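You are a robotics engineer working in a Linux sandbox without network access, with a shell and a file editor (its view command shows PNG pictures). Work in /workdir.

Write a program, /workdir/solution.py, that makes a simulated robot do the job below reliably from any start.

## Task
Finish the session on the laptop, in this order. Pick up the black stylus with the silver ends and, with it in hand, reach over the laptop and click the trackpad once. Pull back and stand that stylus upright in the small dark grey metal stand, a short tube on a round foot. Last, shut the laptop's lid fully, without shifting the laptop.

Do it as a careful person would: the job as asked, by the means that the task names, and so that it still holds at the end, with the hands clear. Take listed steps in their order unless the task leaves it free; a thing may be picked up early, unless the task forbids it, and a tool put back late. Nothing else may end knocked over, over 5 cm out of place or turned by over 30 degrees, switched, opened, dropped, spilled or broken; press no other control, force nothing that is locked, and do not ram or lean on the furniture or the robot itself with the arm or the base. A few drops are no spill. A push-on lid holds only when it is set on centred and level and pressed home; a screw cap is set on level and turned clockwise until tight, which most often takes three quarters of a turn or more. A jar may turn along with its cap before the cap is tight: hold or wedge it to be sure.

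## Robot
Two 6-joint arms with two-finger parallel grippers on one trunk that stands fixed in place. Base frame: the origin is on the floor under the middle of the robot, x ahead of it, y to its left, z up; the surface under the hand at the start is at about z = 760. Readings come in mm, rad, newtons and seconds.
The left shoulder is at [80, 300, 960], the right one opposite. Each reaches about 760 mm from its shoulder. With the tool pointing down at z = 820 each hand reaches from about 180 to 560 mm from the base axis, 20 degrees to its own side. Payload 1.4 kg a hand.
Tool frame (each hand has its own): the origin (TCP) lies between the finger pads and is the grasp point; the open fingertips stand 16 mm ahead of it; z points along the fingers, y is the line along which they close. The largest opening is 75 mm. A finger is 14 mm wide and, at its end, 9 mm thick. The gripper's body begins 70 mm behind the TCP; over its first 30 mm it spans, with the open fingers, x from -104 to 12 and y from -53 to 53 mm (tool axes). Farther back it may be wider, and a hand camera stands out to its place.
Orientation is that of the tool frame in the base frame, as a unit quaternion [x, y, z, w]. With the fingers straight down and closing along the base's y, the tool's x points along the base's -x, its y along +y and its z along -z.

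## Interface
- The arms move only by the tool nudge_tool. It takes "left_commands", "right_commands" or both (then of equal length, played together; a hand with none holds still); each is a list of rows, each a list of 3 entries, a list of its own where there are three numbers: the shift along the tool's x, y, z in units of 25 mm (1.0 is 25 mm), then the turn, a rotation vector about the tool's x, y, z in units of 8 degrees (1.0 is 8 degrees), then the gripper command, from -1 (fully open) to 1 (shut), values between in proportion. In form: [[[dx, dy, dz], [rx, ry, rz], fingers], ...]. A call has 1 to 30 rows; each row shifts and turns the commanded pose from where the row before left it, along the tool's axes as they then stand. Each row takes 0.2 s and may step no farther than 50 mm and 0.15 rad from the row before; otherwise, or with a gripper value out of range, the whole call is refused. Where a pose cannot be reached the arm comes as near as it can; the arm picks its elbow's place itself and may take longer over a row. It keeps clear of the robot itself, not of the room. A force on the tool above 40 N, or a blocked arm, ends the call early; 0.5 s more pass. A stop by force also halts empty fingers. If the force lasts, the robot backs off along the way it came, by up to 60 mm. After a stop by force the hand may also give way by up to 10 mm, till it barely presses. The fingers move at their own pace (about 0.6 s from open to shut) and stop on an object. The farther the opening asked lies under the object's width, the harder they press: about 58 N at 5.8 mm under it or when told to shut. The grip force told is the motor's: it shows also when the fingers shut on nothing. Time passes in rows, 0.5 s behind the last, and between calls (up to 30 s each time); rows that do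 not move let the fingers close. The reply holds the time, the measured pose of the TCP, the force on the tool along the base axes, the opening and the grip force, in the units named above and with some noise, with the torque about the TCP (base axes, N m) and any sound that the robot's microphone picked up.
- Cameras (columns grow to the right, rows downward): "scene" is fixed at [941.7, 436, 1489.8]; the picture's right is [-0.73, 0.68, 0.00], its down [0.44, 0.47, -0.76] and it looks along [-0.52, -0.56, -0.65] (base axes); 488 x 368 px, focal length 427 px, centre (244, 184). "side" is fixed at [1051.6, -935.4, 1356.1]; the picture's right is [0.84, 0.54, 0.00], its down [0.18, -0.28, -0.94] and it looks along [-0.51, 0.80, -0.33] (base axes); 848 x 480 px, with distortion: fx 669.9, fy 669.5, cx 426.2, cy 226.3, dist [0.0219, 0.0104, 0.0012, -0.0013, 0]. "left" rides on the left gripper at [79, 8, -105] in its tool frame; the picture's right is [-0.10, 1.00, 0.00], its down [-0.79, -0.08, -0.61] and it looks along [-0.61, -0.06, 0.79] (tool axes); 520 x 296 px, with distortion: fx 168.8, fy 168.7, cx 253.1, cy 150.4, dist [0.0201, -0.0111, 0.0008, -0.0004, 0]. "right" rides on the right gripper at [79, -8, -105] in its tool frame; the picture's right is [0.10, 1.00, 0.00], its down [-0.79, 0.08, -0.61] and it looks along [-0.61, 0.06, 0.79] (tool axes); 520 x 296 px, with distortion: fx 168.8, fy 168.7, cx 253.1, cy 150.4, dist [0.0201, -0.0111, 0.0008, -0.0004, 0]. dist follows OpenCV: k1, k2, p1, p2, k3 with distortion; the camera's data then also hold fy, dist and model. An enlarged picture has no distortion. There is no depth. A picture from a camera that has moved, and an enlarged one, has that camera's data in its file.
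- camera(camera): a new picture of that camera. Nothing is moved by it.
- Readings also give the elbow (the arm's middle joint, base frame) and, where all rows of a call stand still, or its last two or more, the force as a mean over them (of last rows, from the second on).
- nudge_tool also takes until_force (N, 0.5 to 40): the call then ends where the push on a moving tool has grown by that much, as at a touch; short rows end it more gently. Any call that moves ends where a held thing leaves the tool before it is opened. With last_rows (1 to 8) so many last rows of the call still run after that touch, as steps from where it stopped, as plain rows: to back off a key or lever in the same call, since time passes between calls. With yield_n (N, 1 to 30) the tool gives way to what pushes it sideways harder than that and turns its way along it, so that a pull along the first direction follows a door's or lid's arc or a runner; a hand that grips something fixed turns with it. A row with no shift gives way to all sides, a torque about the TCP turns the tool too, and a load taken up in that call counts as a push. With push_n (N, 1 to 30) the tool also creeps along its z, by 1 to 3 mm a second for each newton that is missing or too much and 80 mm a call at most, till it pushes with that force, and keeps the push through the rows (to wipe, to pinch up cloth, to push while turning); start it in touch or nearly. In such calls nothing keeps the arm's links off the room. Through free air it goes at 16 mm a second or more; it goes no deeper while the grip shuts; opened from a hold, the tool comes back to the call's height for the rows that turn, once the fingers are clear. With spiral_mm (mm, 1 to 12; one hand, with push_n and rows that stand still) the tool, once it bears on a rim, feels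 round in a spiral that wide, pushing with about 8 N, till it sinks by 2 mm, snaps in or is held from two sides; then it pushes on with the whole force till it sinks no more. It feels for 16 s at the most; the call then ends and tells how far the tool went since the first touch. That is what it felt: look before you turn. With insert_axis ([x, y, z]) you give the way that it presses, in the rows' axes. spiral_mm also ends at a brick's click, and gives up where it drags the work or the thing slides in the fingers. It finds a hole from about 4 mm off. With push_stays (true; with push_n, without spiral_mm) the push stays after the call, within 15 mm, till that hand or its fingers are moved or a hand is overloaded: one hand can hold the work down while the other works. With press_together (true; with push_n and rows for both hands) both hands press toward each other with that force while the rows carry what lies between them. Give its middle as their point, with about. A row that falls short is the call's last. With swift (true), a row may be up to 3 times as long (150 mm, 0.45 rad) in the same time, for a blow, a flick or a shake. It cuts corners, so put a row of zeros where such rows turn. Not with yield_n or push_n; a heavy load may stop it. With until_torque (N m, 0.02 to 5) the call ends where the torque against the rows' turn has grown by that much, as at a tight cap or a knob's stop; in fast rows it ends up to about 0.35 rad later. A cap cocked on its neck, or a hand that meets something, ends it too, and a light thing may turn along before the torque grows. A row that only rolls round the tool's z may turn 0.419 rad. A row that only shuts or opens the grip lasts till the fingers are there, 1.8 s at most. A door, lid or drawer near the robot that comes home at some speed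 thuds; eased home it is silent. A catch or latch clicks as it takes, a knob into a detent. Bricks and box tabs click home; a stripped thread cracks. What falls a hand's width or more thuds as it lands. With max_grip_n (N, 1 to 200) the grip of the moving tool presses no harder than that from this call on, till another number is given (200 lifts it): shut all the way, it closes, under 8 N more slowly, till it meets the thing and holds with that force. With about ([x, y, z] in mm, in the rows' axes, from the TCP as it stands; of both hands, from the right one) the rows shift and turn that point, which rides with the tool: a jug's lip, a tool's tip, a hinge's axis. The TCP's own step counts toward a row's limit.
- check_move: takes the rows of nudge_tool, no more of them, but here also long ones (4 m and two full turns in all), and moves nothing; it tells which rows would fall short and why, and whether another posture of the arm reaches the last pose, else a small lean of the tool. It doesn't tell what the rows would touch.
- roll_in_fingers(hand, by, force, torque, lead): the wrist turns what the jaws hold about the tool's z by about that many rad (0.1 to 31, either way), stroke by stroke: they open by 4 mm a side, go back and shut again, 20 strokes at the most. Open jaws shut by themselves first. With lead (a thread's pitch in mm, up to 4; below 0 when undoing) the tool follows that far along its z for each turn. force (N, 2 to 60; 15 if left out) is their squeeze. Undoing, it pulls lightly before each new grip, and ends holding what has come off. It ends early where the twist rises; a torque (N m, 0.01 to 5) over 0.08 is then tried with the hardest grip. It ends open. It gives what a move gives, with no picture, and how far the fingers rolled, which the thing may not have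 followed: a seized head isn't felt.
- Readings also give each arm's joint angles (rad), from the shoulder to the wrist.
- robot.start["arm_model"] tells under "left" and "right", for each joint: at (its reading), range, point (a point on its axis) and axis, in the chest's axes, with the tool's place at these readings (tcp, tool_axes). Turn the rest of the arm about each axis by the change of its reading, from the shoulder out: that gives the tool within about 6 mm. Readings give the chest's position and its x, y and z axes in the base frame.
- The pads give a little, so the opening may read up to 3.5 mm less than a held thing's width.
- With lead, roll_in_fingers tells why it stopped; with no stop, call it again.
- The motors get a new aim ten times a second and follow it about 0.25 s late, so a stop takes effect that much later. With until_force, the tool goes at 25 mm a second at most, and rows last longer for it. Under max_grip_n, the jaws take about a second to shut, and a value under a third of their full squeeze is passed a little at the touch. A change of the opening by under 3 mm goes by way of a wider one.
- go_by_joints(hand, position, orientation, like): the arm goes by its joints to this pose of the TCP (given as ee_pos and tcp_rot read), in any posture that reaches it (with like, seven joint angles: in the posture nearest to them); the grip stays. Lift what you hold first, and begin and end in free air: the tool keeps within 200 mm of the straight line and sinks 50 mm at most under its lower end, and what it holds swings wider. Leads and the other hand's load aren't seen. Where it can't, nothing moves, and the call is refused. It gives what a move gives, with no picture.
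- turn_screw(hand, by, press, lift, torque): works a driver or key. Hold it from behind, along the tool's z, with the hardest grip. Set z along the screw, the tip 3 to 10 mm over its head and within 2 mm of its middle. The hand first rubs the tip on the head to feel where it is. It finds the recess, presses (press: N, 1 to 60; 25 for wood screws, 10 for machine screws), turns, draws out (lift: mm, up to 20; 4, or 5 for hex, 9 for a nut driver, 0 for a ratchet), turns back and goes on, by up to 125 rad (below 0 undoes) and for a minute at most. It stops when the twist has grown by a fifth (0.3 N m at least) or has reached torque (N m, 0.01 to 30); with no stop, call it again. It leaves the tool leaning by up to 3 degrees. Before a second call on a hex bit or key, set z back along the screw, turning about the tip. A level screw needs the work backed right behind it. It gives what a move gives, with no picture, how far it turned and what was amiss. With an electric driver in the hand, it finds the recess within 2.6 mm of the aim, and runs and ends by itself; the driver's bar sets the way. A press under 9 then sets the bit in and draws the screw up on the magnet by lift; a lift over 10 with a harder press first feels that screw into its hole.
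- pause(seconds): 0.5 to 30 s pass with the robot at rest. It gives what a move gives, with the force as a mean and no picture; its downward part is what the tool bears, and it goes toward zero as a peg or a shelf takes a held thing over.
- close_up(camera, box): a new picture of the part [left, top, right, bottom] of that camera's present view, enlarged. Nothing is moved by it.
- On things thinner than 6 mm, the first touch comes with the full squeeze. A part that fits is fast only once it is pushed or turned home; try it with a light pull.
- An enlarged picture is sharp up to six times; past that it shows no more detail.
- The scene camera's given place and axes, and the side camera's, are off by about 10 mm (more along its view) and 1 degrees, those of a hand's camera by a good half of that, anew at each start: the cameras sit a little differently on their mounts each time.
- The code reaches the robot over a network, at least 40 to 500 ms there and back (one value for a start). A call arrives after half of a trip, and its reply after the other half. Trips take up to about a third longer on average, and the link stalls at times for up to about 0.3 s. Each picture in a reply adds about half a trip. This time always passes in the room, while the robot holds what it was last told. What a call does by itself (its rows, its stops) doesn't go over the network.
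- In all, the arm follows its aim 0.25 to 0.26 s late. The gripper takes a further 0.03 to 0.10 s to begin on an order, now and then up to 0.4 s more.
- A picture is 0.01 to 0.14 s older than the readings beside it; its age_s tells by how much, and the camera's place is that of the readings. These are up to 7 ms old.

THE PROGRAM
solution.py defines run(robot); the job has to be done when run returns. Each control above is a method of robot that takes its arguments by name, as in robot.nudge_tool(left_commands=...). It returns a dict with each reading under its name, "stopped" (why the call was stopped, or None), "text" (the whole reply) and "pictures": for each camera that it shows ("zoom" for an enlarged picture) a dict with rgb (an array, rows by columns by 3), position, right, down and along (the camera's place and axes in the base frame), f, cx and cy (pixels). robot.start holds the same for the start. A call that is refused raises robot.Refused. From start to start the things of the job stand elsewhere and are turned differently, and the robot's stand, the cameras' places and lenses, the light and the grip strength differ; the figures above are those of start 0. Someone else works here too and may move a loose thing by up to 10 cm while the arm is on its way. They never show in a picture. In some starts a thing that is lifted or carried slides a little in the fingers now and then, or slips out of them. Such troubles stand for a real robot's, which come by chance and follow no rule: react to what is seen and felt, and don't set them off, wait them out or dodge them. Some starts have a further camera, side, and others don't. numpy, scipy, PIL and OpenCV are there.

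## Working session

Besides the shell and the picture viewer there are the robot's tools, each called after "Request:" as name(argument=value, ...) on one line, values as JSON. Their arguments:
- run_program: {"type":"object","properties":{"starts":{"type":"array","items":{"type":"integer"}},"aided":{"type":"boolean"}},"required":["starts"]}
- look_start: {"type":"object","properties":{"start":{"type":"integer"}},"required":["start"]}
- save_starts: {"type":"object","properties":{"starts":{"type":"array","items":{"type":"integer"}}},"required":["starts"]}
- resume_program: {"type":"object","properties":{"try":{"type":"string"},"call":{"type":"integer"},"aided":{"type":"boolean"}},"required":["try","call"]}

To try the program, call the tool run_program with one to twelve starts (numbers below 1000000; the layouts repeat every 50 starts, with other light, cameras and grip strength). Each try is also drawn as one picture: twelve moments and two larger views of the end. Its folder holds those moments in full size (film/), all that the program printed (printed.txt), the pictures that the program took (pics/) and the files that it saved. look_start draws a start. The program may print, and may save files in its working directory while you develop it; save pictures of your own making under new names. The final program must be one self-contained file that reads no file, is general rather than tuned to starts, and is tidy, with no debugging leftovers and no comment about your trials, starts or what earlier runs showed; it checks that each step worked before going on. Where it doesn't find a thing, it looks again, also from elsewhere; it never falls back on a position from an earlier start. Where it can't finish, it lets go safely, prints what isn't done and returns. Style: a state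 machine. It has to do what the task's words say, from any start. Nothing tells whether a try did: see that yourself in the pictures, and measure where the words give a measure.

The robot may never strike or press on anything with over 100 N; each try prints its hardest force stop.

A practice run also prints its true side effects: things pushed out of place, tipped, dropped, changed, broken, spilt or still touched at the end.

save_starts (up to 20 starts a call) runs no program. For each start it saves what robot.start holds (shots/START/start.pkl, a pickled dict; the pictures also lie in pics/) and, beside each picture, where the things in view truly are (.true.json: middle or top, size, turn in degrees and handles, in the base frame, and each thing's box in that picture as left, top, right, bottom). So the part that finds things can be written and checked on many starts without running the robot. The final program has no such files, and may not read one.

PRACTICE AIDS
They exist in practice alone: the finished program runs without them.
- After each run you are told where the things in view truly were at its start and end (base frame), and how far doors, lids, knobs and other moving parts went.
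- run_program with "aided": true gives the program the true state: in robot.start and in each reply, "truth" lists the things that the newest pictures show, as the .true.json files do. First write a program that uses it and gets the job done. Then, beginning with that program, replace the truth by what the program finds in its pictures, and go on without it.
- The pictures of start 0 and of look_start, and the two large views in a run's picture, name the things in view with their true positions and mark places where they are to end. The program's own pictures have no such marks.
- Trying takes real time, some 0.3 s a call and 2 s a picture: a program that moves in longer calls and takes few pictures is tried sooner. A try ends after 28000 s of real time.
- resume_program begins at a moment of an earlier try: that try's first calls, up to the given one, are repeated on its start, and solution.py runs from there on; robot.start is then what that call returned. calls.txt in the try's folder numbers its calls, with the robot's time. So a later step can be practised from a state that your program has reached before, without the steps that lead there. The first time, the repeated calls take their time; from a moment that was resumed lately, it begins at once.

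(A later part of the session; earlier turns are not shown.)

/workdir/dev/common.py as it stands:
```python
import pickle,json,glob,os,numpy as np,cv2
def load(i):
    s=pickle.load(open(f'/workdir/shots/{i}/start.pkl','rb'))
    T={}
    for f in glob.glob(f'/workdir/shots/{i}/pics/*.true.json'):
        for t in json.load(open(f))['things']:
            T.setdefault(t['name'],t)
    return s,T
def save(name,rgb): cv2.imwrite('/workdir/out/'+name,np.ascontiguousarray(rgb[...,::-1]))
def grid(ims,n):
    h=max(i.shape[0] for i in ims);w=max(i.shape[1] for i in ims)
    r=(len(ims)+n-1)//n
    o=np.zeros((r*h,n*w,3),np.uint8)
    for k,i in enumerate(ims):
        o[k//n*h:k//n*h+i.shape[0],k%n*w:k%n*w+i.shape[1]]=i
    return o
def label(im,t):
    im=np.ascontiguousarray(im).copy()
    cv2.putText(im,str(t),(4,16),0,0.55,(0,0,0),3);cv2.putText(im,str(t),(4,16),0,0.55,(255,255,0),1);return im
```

View /workdir/out/sc0.png

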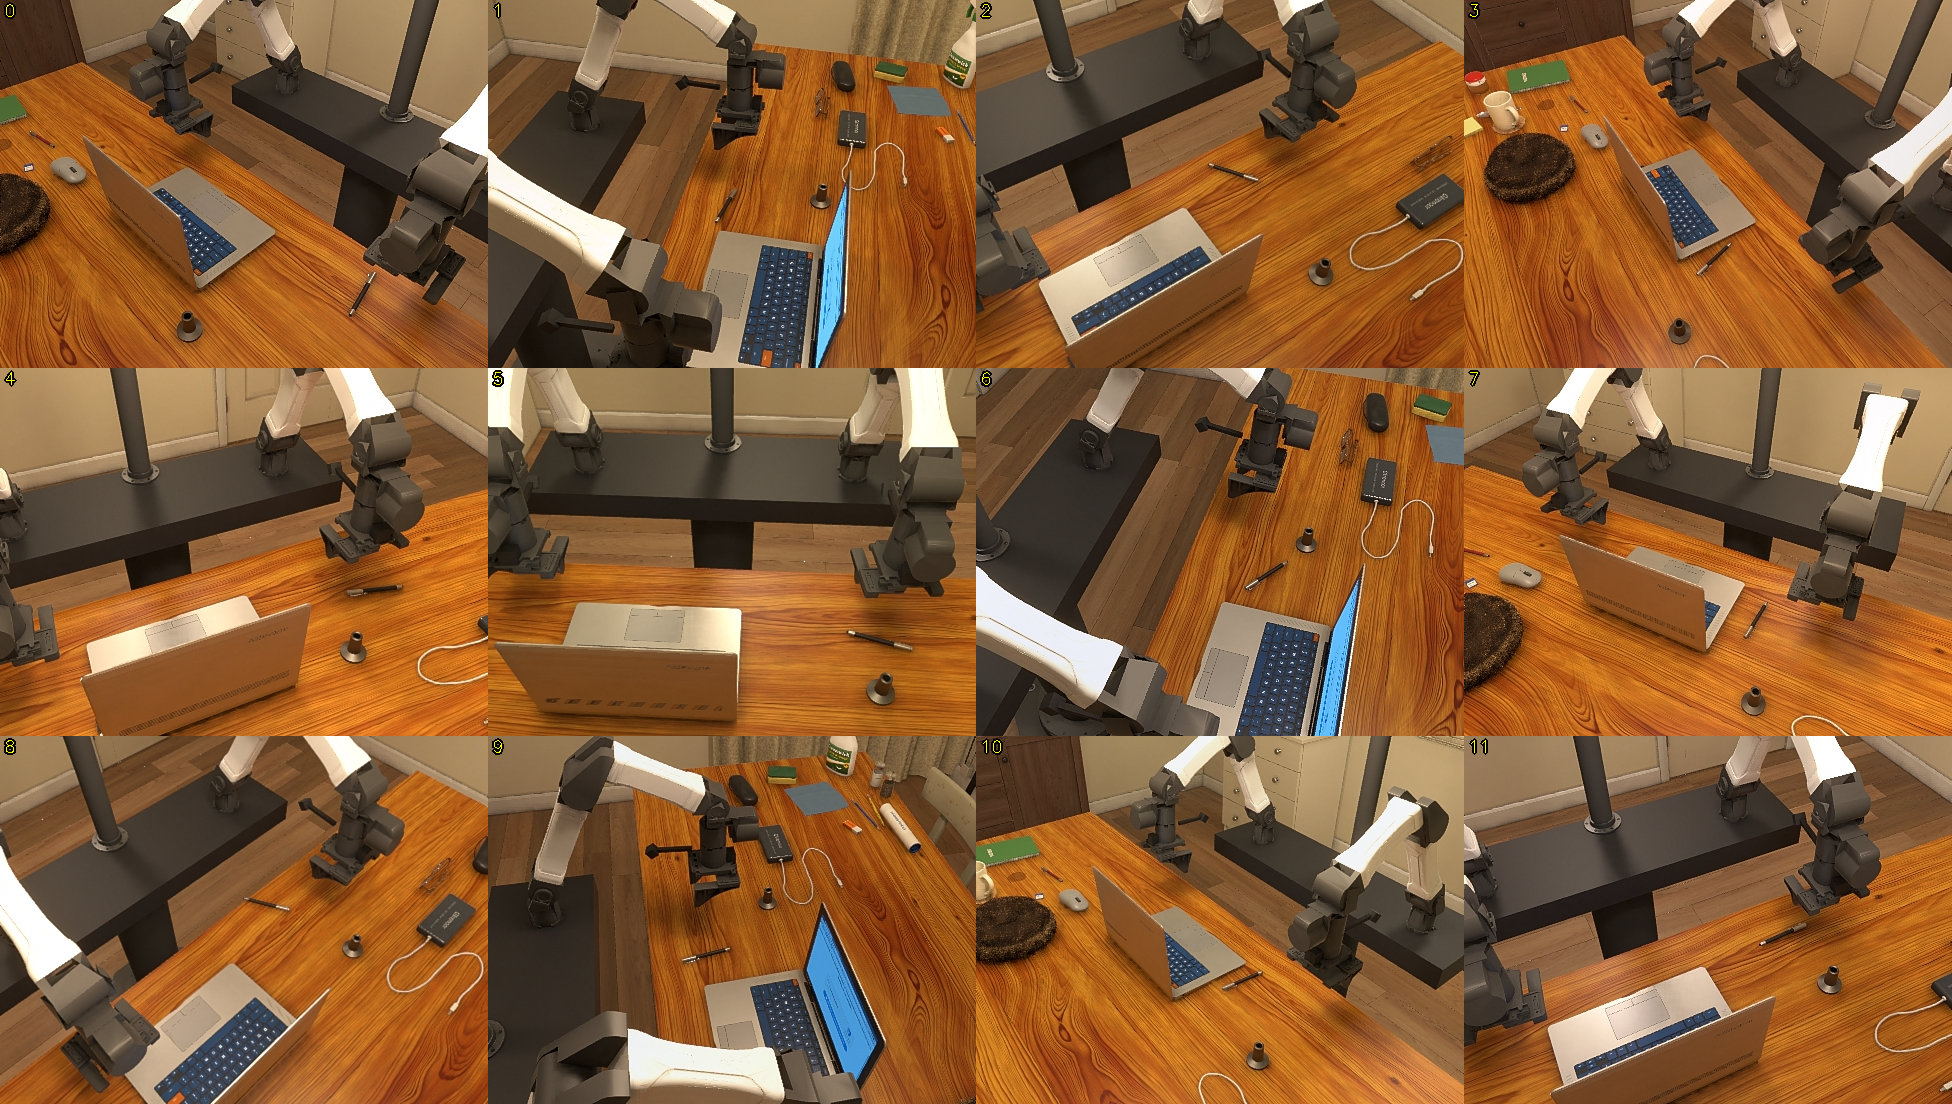

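View /workdir/out/sc1.png

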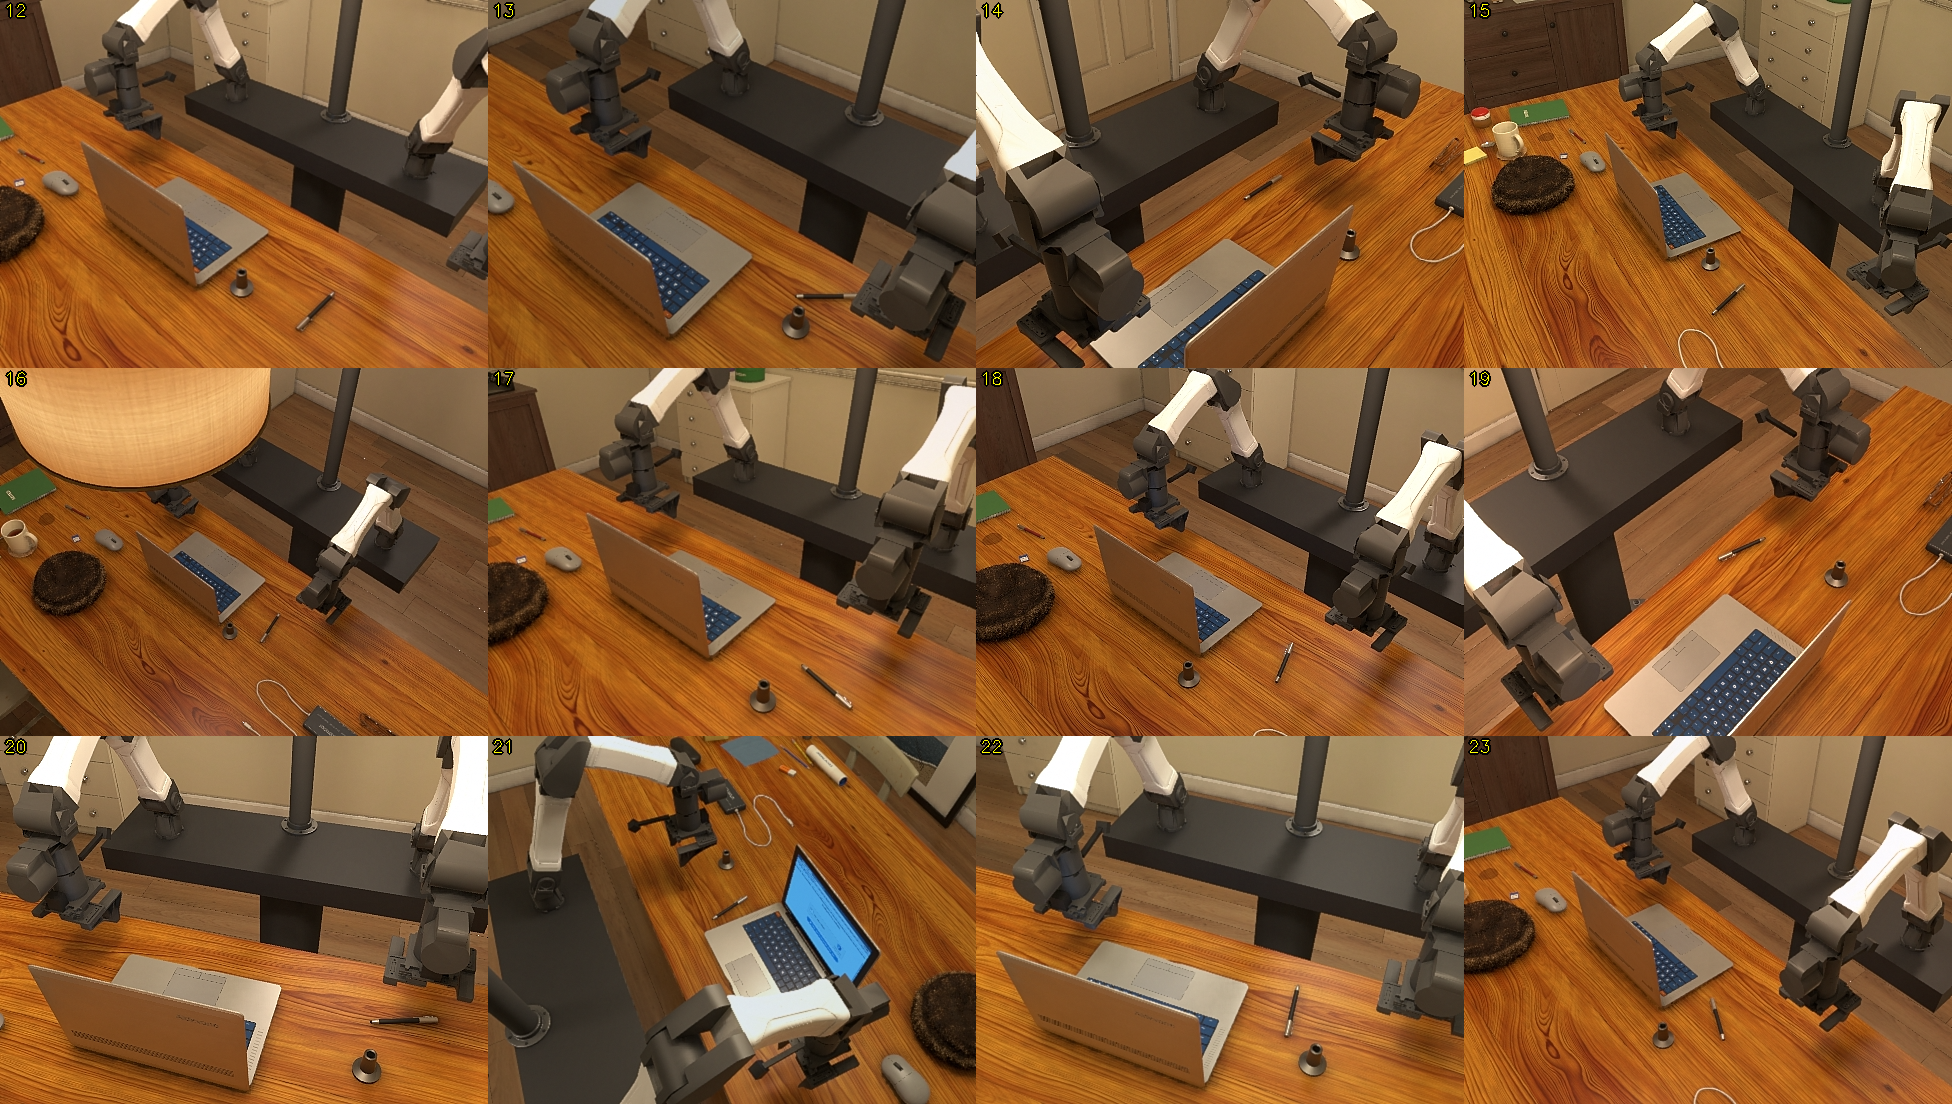

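View /workdir/out/sc2.png

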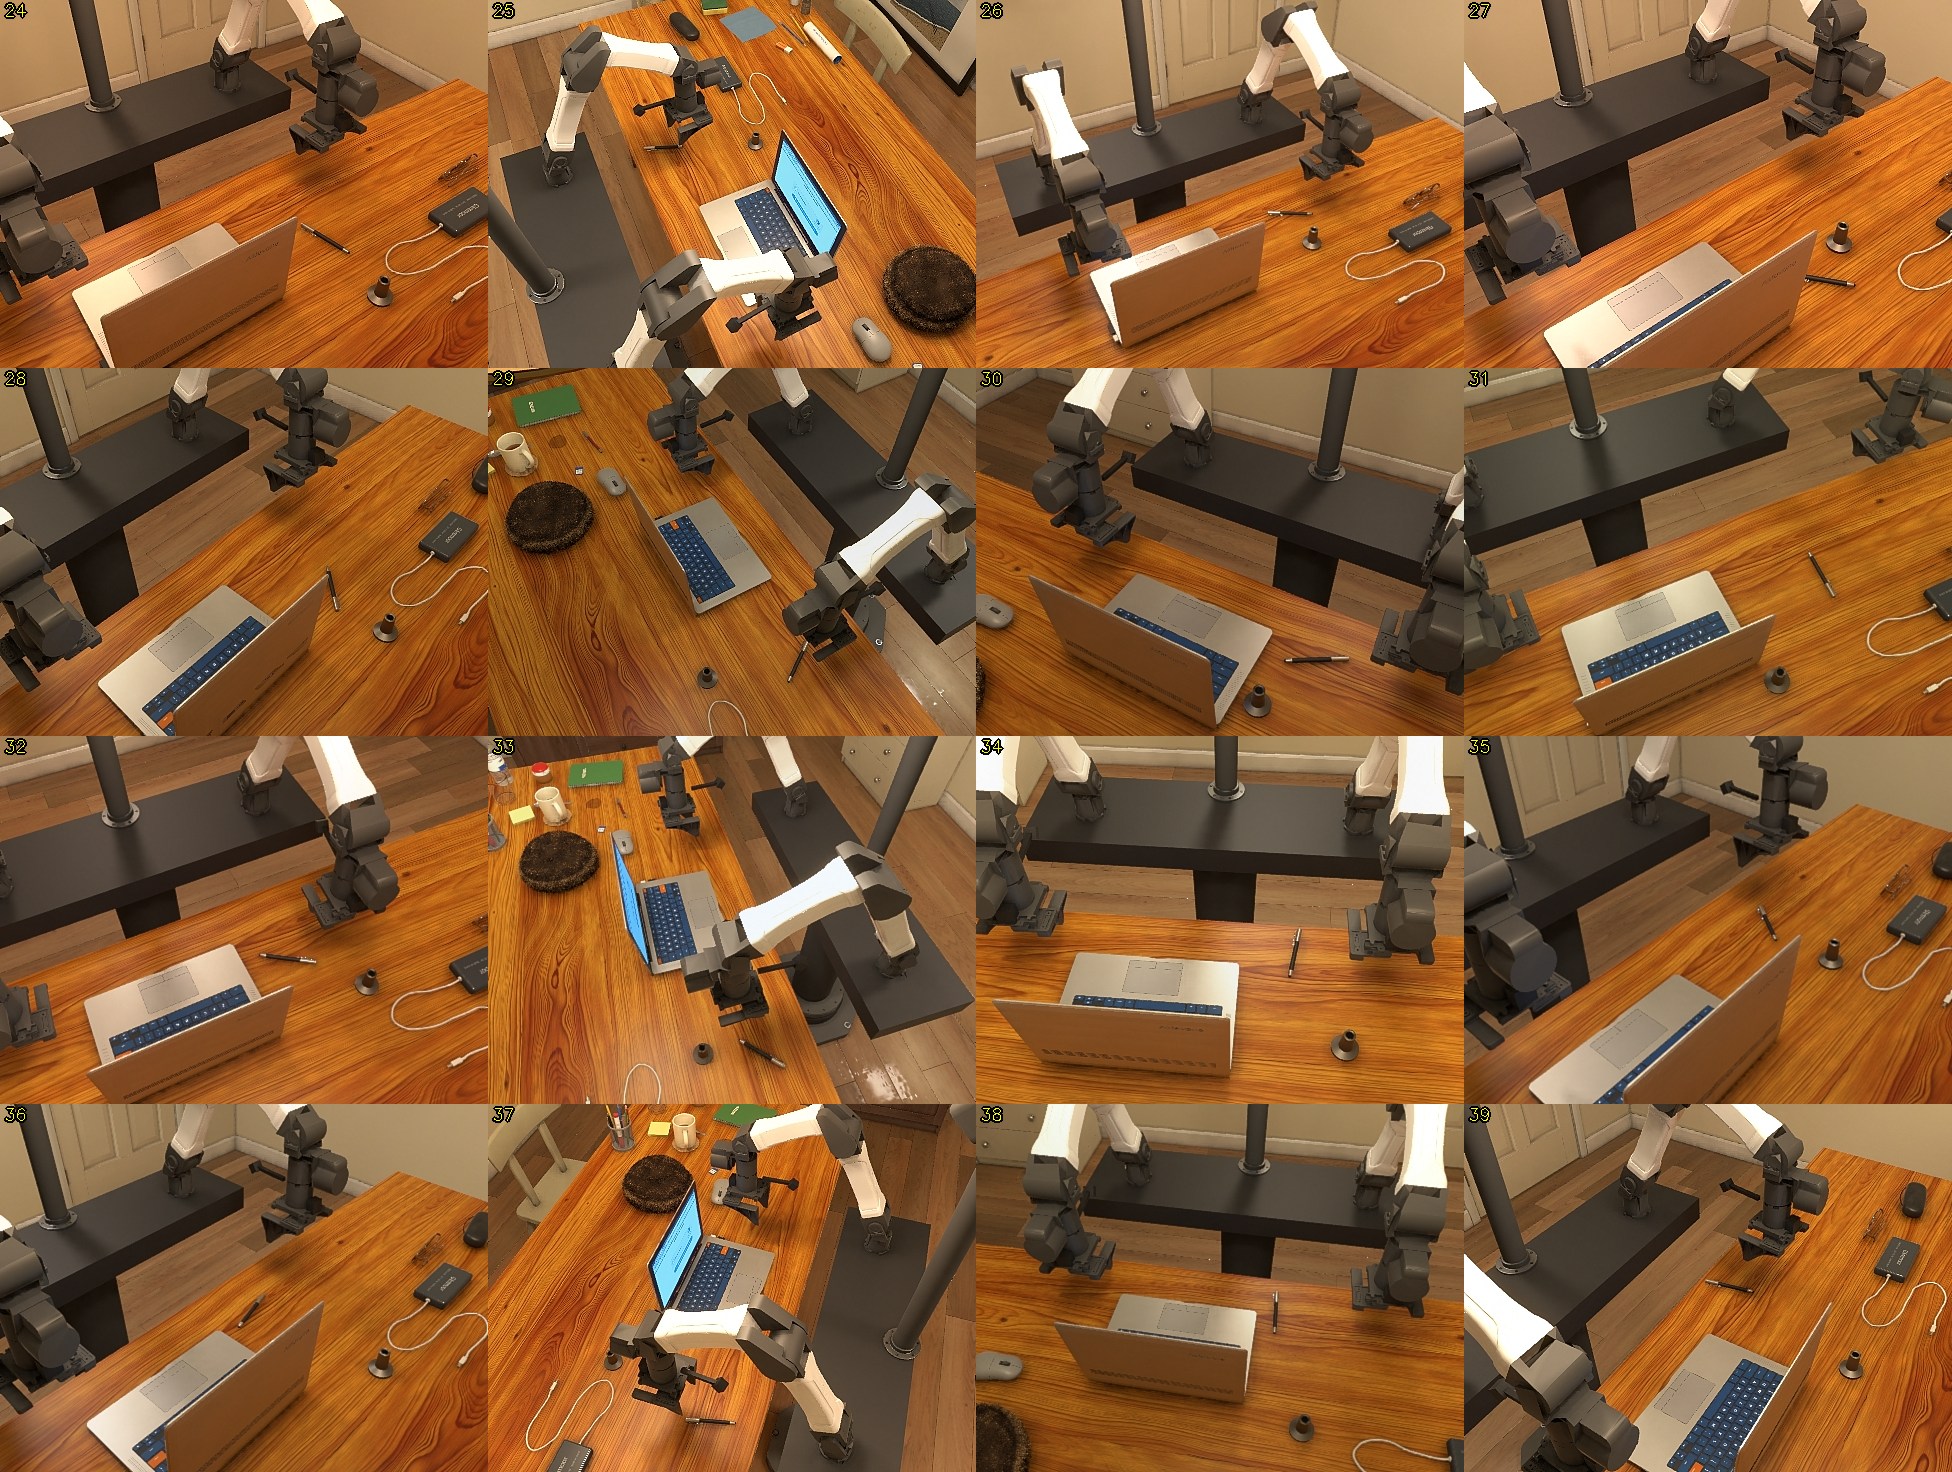

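```bash
cd /workdir; cat > solution.py <<'E'
import numpy as np, pickle, os
def proj(p,X):
    d=np.array(X,float)-p['position']
    z=d@p['along']
    return np.array([p['cx']+p['f']*(d@p['right'])/z,p['cy']+p['f']*(d@p['down'])/z])
def run(robot):
    s=robot.start; print(os.getcwd(), [m for m in dir(robot) if not m.startswith('_')])
    T={t['name']:t for t in s['truth']} if isinstance(s['truth'],list) else s['truth']
    print(type(s['truth']), list(T))
    log=[]
    def cu(cam,X,w,h):
        u=proj(s['pictures'][cam],X)
        r=robot.close_up(camera=cam,box=[int(u[0]-w/2),int(u[1]-h/2),int(u[0]+w/2),int(u[1]+h/2)])
        p=r['pictures']; print(cam,w,h,r['text'][:300],{c:{a:(b.shape if a=='rgb' else b) for a,b in q.items()} for c,q in p.items()}, list(r))
        log.append(r)
    cu('scene',T['stylus']['centre'],80,60)
    cu('scene',np.array(T['stylus stand']['top'])+[0,0,15],50,50)
    cu('side',np.array(T['stylus stand']['top'])+[0,0,15],60,60)
    cu('side',np.array(s['right_ee_pos'])+[0,0,70],200,200)
    cu('side',np.array(s['left_ee_pos'])+[0,0,70],150,150)
    cu('left',T['stylus']['centre'],100,100)
    r=robot.close_up(camera='left',box=[0,0,520,296]);print({c:{a:(b.shape if a=='rgb' else b) for a,b in q.items()} for c,q in r['pictures'].items()})
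    def show(r): print(r['clock'],r['left_ee_pos'],r['left_tcp_rot'],r['left_contact_force'],r['left_opening'],r['stopped'],list(r['pictures']))
    Z=[0,0,0]
    for i in range(3):
        r=robot.nudge_tool(left_commands=[[Z,Z,-1]]);show(r)
    print(r['text'])
    for i in range(3):
        r=robot.nudge_tool(left_commands=[[[0,0,-1],Z,-1]]);show(r)
    for i in range(3):
        r=robot.nudge_tool(left_commands=[[[0,0,1],Z,-1]]);show(r)
    for i in range(4):
        r=robot.nudge_tool(left_commands=[[[0,0.08,0],Z,-1]]);show(r)
    for i in range(4):
        r=robot.nudge_tool(left_commands=[[[0,-0.08,0],Z,-1]]);show(r)
    r=robot.nudge_tool(left_commands=[[Z,Z,1]]*3,right_commands=[[Z,Z,1]]*3);show(r)
    cu('side',np.array(s['right_ee_pos'])+[0,0,70],200,200)
    r=robot.camera(camera='left');print(r['text'],list(r))
    r=robot.pause(seconds=0.5);print(r['text'])
    r=robot.check_move(left_commands=[[[-10,0,0],Z,1]]);print(r)
    pickle.dump(log,open('log.pkl','wb'))
E
```

```text
(no output)
```

Request:
run_program(starts=[0], aided=true)

```text
start 0: the program ran to its end; ended at 18 s after 29 calls; force stops 0; side effects: none; picture: runs/003_start0/film.png
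truly, at the start (base frame, mm): stylus middle [434.0, 238.0, 765.0], turned -169.0 degrees; trackpad middle [485.0, -150.0, 768.0], slid to -0.0 (shut 0.0, open 1.0); stylus stand top [728.0, 62.0, 768.0], turned 97.0 degrees; laptop lid middle [677.0, -150.0, 880.0], turned to 95.7 degrees (shut 0.0, open 105.0); right arrow key middle [542.0, -279.0, 771.0], slid to -0.0 (shut 0.0, open 1.0); down arrow key middle [542.0, -260.0, 771.0], slid to -0.0 (shut 0.0, open 1.0); left arrow key middle [542.0, -240.0, 771.0], slid to -0.0 (shut 0.0, open 1.0); up arrow key middle [551.0, -260.0, 771.0], slid to -0.0 (shut 0.0, open 1.0); right ctrl key middle [547.0, -221.0, 771.0], slid to -0.0 (shut 0.0, open 1.0); right shift key middle [566.0, -267.0, 771.0], slid to -0.0 (shut 0.0, open 1.0); menu key middle [547.0, -202.0, 771.0], slid to -0.0 (shut 0.0, open 1.0); slash key middle [566.0, -236.0, 771.0], slid to -0.0 (shut 0.0, open 1.0); full stop key middle [566.0, -217.0, 771.0], slid to -0.0 (shut 0.0, open 1.0); enter key middle [585.0, -271.0, 772.0], slid to -0.0 (shut 0.0, open 1.0); right alt key middle [547.0, -183.0, 771.0], slid to -0.0 (shut 0.0, open 1.0); quote key middle [585.0, -245.0, 772.0], slid to -0.0 (shut 0.0, open 1.0)
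truly, at the end (base frame, mm): stylus middle [434.0, 238.0, 765.0], turned -169.0 degrees; trackpad middle [485.0, -150.0, 768.0], slid to -0.0 (shut 0.0, open 1.0); stylus stand top [728.0, 62.0, 768.0], turned 97.0 degrees; laptop lid middle [677.0, -150.0, 880.0], turned to 95.7 degrees (shut 0.0, open 105.0); right arrow key middle [542.0, -279.0, 771.0], slid to -0.0 (shut 0.0, open 1.0); down arrow key middle [542.0, -260.0, 771.0], slid to -0.0 (shut 0.0, open 1.0); left arrow key middle [542.0, -240.0, 771.0], slid to -0.0 (shut 0.0, open 1.0); up arrow key middle [551.0, -260.0, 771.0], slid to -0.0 (shut 0.0, open 1.0); right ctrl key middle [547.0, -221.0, 771.0], slid to -0.0 (shut 0.0, open 1.0); right shift key middle [566.0, -267.0, 771.0], slid to -0.0 (shut 0.0, open 1.0); menu key middle [547.0, -202.0, 771.0], slid to -0.0 (shut 0.0, open 1.0); slash key middle [566.0, -236.0, 771.0], slid to -0.0 (shut 0.0, open 1.0); full stop key middle [566.0, -217.0, 771.0], slid to -0.0 (shut 0.0, open 1.0); enter key middle [585.0, -271.0, 772.0], slid to -0.0 (shut 0.0, open 1.0); right alt key middle [547.0, -183.0, 771.0], slid to -0.0 (shut 0.0, open 1.0); quote key middle [585.0, -245.0, 772.0], slid to -0.0 (shut 0.0, open 1.0)
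truly, parts that move: trackpad slides from 0 (shut) to 1 (open) mm: -0 at the start, -0 to -0 on the way, -0 at the end; laptop lid turns from 0 (shut) to 105 (open) degrees: 95.7 at the start, 95.7 to 95.7 on the way, 95.7 at the end; right arrow key slides from 0 (shut) to 1 (open) mm: -0 at the start, -0 to -0 on the way, -0 at the end; down arrow key slides from 0 (shut) to 1 (open) mm: -0 at the start, -0 to -0 on the way, -0 at the end; left arrow key slides from 0 (shut) to 1 (open) mm: -0 at the start, -0 to -0 on the way, -0 at the end; up arrow key slides from 0 (shut) to 1 (open) mm: -0 at the start, -0 to -0 on the way, -0 at the end; right ctrl key slides from 0 (shut) to 1 (open) mm: -0 at the start, -0 to -0 on the way, -0 at the end; right shift key slides from 0 (shut) to 1 (open) mm: -0 at the start, -0 to -0 on the way, -0 at the end
, 1.0]}, {'name': 'stylus stand', 'top': [728.0, 62.0, 768.0], 'size': [19.0, 19.0], 'yaw': 97.0}, {'name': 'laptop lid', 'centre': [677.0, -150.0, 880.0], 'handles': [[684.0, -150.0, 992.0]], 'moves': 'turns', 'axis': [0.0, 1.0, 0.0], 'pivot': [660.0, -150.0, 769.0], 'now': 95.7, 'shut_open': [0.0, 105.0]}, {'name': 'right arrow key', 'centre': [542.0, -279.0, 771.0], 'handles': [[542.0, -279.0, 771.0]], 'moves': 'slides', 'axis': [0.03, 0.0, -1.0], 'now': -0.0, 'shut_open': [0.0, 1.0]}, {'name': 'down arrow key', 'centre': [542.0, -260.0, 771.0], 'handles': [[542.0, -260.0, 771.0]], 'moves': 'slides', 'axis': [0.03, 0.0, -1.0], 'now': -0.0, 'shut_open': [0.0, 1.0]}, {'name': 'left arrow key', 'centre': [542.0, -240.0, 771.0], 'handles': [[542.0, -240.0, 771.0]], 'moves': 'slides', 'axis': [0.03, 0.0, -1.0], 'now': -0.0, 'shut_open': [0.0, 1.0]}, {'name': 'up arrow key', 'centre': [551.0, -260.0, 771.0], 'handles': [[551.0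, -260.0, 772.0]], 'moves': 'slides', 'axis': [0.03, 0.0, -1.0], 'now': -0.0, 'shut_open': [0.0, 1.0]}, {'name': 'right ctrl key', 'centre': [547.0, -221.0, 771.0], 'handles': [[547.0, -221.0, 771.0]], 'moves': 'slides', 'axis': [0.03, 0.0, -1.0], 'now': -0.0, 'shut_open': [0.0, 1.0]}, {'name': 'right shift key', 'centre': [566.0, -267.0, 771.0], 'handles': [[566.0, -267.0, 772.0]], 'moves': 'slides', 'axis': [0.03, 0.0, -1.0], 'now': -0.0, 'shut_open': [0.0, 1.0]}, {'name': 'menu key', 'centre': [547.0, -202.0, 771.0], 'handles': [[547.0, -202.0, 771.0]], 'moves': 'slides', 'axis': [0.03, 0.0, -1.0], 'now': -0.0, 'shut_open': [0.0, 1.0]}, {'name': 'slash key', 'centre': [566.0, -236.0, 771.0], 'handles': [[566.0, -236.0, 772.0]], 'moves': 'slides', 'axis': [0.03, 0.0, -1.0], 'now': -0.0, 'shut_open': [0.0, 1.0]}, {'name': 'full stop key', 'centre': [566.0, -217.0, 771.0], 'handles': [[566.0, -217.0, 772.0]], 'moves': 'slides', 'axis': [0.03, 0.0, -1.0], 'now': -0.0, 'shut_open': [0.0, 1.0]}, {'name': 'enter key', 'centre': [585.0, -271.0, 772.0], 'handles': [[585.0, -271.0, 773.0]], 'moves': 'slides', 'axis': [0.03, 0.0, -1.0], 'now': -0.0, 'shut_open': [0.0, 1.0]}, {'name': 'right alt key', 'centre': [547.0, -183.0, 771.0], 'handles': [[547.0, -183.0, 771.0]], 'moves': 'slides', 'axis': [0.03, 0.0, -1.0], 'now': -0.0, 'shut_open': [0.0, 1.0]}, {'name': 'quote key', 'centre': [585.0, -245.0, 772.0], 'handles': [[585.0, -245.0, 773.0]], 'moves': 'slides', 'axis': [0.03, 0.0, -1.0], 'now': -0.0, 'shut_open': [0.0, 1.0]}], 'pictures': {}}
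```

```bash
cd /workdir; ls -R runs/003_start0 | head -80 | tr '\n' ' '; cut -c1-700 runs/003_start0/printed.txt | grep -v '^\(left\|right\)_\|^chest' | head -60; cat runs/003_start0/calls.txt | cut -c1-150| head -12
```

```text
runs/003_start0: calls.txt film film.png log.pkl pics printed.txt solution.py  runs/003_start0/film: 00_0s.png 01_0s.png 02_5s.png 03_5s.png 04_5s.png 05_11s.png 06_11s.png 07_17s.png 08_17s.png 09_17s.png 10_18s.png 11_18s.png  runs/003_start0/pics: 000_left.json 000_left.png 000_right.json 000_right.png 000_scene.json 000_scene.png 000_side.json 000_side.png 001_zoom.json 001_zoom.png 002_zoom.json 002_zoom.png 003_zoom.json 003_zoom.png 004_zoom.json 004_zoom.png 005_zoom.json 005_zoom.png 006_zoom.json 006_zoom.png 007_zoom.json 007_zoom.png 029_zoom.json 029_zoom.png 030_left.json 030_left.png /workdir/runs/003_start0 ['Refused', 'start']
<class 'list'> ['stylus', 'trackpad', 'stylus stand', 'laptop lid', 'right arrow key', 'down arrow key', 'left arrow key', 'up arrow key', 'right ctrl key', 'right shift key', 'menu key', 'slash key', 'full stop key', 'enter key', 'right alt key', 'quote key']
scene 80 60 6.10 times; it has an f, cx and cy of its own {'zoom': {'position': array([ 941.7,  436. , 1489.8]), 'right': array([-0.7304,  0.683 ,  0.    ]), 'down': array([ 0.444 ,  0.4748, -0.7599]), 'along': array([-0.519 , -0.5551, -0.65  ]), 'f': 2604.3, 'cx': -481.9, 'cy': -523.6, 'age_s': 0.081, 'rgb': (368, 488, 3)}} ['stopped', 'text', '6.10 times; it has an f, cx and cy of its own', 'truth', 'pictures']
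scene 50 50 7.36 times; it has an f, cx and cy of its own {'zoom': {'position': array([ 941.7,  436. , 1489.8]), 'right': array([-0.7304,  0.683 ,  0.    ]), 'down': array([ 0.444 ,  0.4748, -0.7599]), 'along': array([-0.519 , -0.5551, -0.65  ]), 'f': 3142.2, 'cx': 648.8, 'cy': -883.2, 'age_s': 0.107, 'rgb': (368, 488, 3)}} ['stopped', 'text', '7.36 times; it has an f, cx and cy of its own', 'truth', 'pictures']
side 60 60 8.04 times; it has an f, cx and cy of its own {'zoom': {'position': array([1051.6, -935.4, 1356.1]), 'right': array([0.8431, 0.5378, 0.    ]), 'down': array([ 0.1787, -0.2801, -0.9432]), 'along': array([-0.5072,  0.7952, -0.3322]), 'f': 5385.9, 'cx': -811.2, 'cy': -703.5, 'age_s': 0.116, 'rgb': (482, 848, 3)}} ['stopped', 'text', '8.04 times; it has an f, cx and cy of its own', 'truth', 'pictures']
side 200 200 2.41 times; it has an f, cx and cy of its own {'zoom': {'position': array([1051.6, -935.4, 1356.1]), 'right': array([0.8431, 0.5378, 0.    ]), 'down': array([ 0.1787, -0.2801, -0.9432]), 'along': array([-0.5072,  0.7952, -0.3322]), 'f': 1616.0, 'cx': 775.1, 'cy': 99.6, 'age_s': 0.096, 'rgb': (482, 848, 3)}} ['stopped', 'text', '2.41 times; it has an f, cx and cy of its own', 'truth', 'pictures']
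side 150 150 3.21 times; it has an f, cx and cy of its own {'zoom': {'position': array([1051.6, -935.4, 1356.1]), 'right': array([0.8431, 0.5378, 0.    ]), 'down': array([ 0.1787, -0.2801, -0.9432]), 'along': array([-0.5072,  0.7952, -0.3322]), 'f': 2151.3, 'cx': 254.4, 'cy': 367.2, 'age_s': 0.075, 'rgb': (482, 848, 3)}} ['stopped', 'text', '3.21 times; it has an f, cx and cy of its own', 'truth', 'pictures']
left 100 100 2.96 times; it has an f, cx and cy of its own {'zoom': {'position': array([318.7, 308.5, 990.6]), 'right': array([0.0978, 0.9952, 0.0084]), 'down': array([ 0.7819, -0.0821,  0.6179]), 'along': array([ 0.6157, -0.0538, -0.7862]), 'f': 499.0, 'cx': 380.6, 'cy': 234.2, 'age_s': 0.038, 'rgb': (295, 520, 3)}} ['stopped', 'text', '2.96 times; it has an f, cx and cy of its own', 'truth', 'pictures']
{'zoom': {'position': array([318.7, 308.5, 990.6]), 'right': array([0.0978, 0.9952, 0.0084]), 'down': array([ 0.7819, -0.0821,  0.6179]), 'along': array([ 0.6157, -0.0538, -0.7862]), 'f': 150.4, 'cx': 245.4, 'cy': 152.6, 'age_s': 0.041, 'rgb': (295, 520, 3)}}
2.0 [398.8, 303.0, 884.7] [0.0, 1.0, 0.004, 0.004] [-0.8, -1.0, -0.3] 75.2 None []
2.8 [398.8, 303.0, 884.7] [0.0, 1.0, 0.004, 0.004] [-0.6, 1.1, 0.0] 75.2 None []
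3.6 [398.8, 303.0, 884.7] [0.0, 1.0, 0.004, 0.004] [-0.8, 0.7, -0.6] 75.2 None []
clock: 3.6
left joints allow a turn about the tool's z of: [2.094, -2.094]
4.4 [395.8, 302.9, 902.9] [0.0, 1.0, 0.003, -0.006] [0.3, 0.5, -3.4] 75.2 None []
5.2 [397.6, 304.0, 929.1] [-0.001, 1.0, 0.004, -0.004] [2.5, -0.1, -2.4] 75.2 None []
6.0 [397.1, 303.2, 953.4] [0.001, 1.0, 0.004, -0.005] [-2.3, 0.4, -2.2] 75.2 None []
6.8 [399.7, 303.9, 933.7] [0.0, 1.0, 0.003, 0.003] [5.9, 0.0, 1.7] 75.2 None []
7.6 [400.0, 303.0, 912.6] [0.0, 1.0, 0.004, 0.008] [2.5, 0.6, 2.8] 75.2 None []
8.4 [400.0, 303.8, 889.4] [-0.001, 1.0, 0.004, 0.01] [1.1, -0.6, 2.7] 75.2 None []
9.2 [399.7, 304.3, 889.3] [-0.001, 1.0, 0.004, 0.009] [-2.0, 0.0, 0.8] 75.2 None []
10.1 [400.3, 306.0, 889.1] [0.0, 1.0, 0.004, 0.01] [-0.2, -0.6, 1.5] 75.2 None []
10.8 [399.9, 307.9, 888.8] [-0.001, 1.0, 0.004, 0.009] [-1.1, -0.4, 0.3] 75.2 None []
11.7 [400.0, 309.5, 888.7] [-0.001, 1.0, 0.004, 0.009] [-0.7, -0.7, 1.3] 75.2 None []
12.4 [399.9, 309.1, 888.7] [-0.001, 1.0, 0.004, 0.009] [-0.3, 0.9, 1.1] 75.2 None []
13.3 [400.1, 307.9, 888.8] [0.001, 1.0, 0.003, 0.01] [-0.3, -0.3, 0.6] 75.2 None []
14.1 [400.1, 306.7, 888.8] [0.0, 1.0, 0.003, 0.01] [-1.3, 0.9, 0.7] 75.2 None []
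14.9 [400.2, 304.5, 888.6] [0.001, 1.0, 0.003, 0.01] [-1.3, 0.6, 1.9] 75.2 None []
16.5 [400.0, 304.6, 888.5] [0.001, 1.0, 0.003, 0.009] [-2.4, 1.1, 0.1] 0.0 None []
side 200 200 2.41 times; it has an f, cx and cy of its own {'zoom': {'position': array([1051.6, -935.4, 1356.1]), 'right': array([0.8431, 0.5378, 0.    ]), 'down': array([ 0.1787, -0.2801, -0.9432]), 'along': array([-0.5072,  0.7952, -0.3322]), 'f': 1616.0, 'cx': 775.1, 'cy': 99.6, 'age_s': 0.052, 'rgb': (482, 848, 3)}} ['stopped', 'text', '2.41 times; it has an f, cx and cy of its own', 'truth', 'pictures']
taken ['stopped', 'text', 'taken', 'truth', 'pictures']
clock: 17.9
{'stopped': None, 'text': 'left hand would fall short: row 1 (row 1: joint 4 at its end (1 is at the shoulder); short by 125.0 mm and 0.0 rad; no clear posture reaches the last pose from here)', 'left hand would fall short': 'row 1 (row 1: joint 4 at its end (1 is at the shoulder); short by 125.0 mm and 0.0 rad; no clear posture reaches the last pose from here)', 'truth': [{'name': 'stylus', 'centre': [434.0, 238.0, 765.0], 'size': [122.0, 14.0, 9.0], 'yaw': -169.0, 'tilt': 3, 'foot_top_z': [760.0, 770.0]}, {'name': 'trackpad', 'centre': [485.0, -150.0, 768.0], 'handles': [[485.0, -150.0, 769.0]], 'moves': 'slides', 'axis': [0.03, 0.0, -1.0], 'now': -0.0, 'shut_open': [0.0, 1.0]}, {'name': '
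1 0.1 s close_up
2 0.3 s close_up
3 0.4 s close_up
4 0.6 s close_up
5 0.8 s close_up
6 1.0 s close_up
7 1.1 s close_up
8 2.0 s nudge_tool
9 2.8 s nudge_tool
10 3.6 s nudge_tool
11 4.4 s nudge_tool
12 5.2 s nudge_tool
```

```bash
cd /workdir/dev; python3 -c "
from common import *
R='/workdir/runs/003_start0/pics/'
L=lambda n:cv2.imread(R+n)[...,::-1]
save('a.png',grid([L('001_zoom.png'),L('002_zoom.png'),L('006_zoom.png'),L('030_left.png')],2))
save('b.png',grid([L('003_zoom.png'),L('004_zoom.png'),L('005_zoom.png'),L('029_zoom.png')],2))
"
```

```text
(no output)
```

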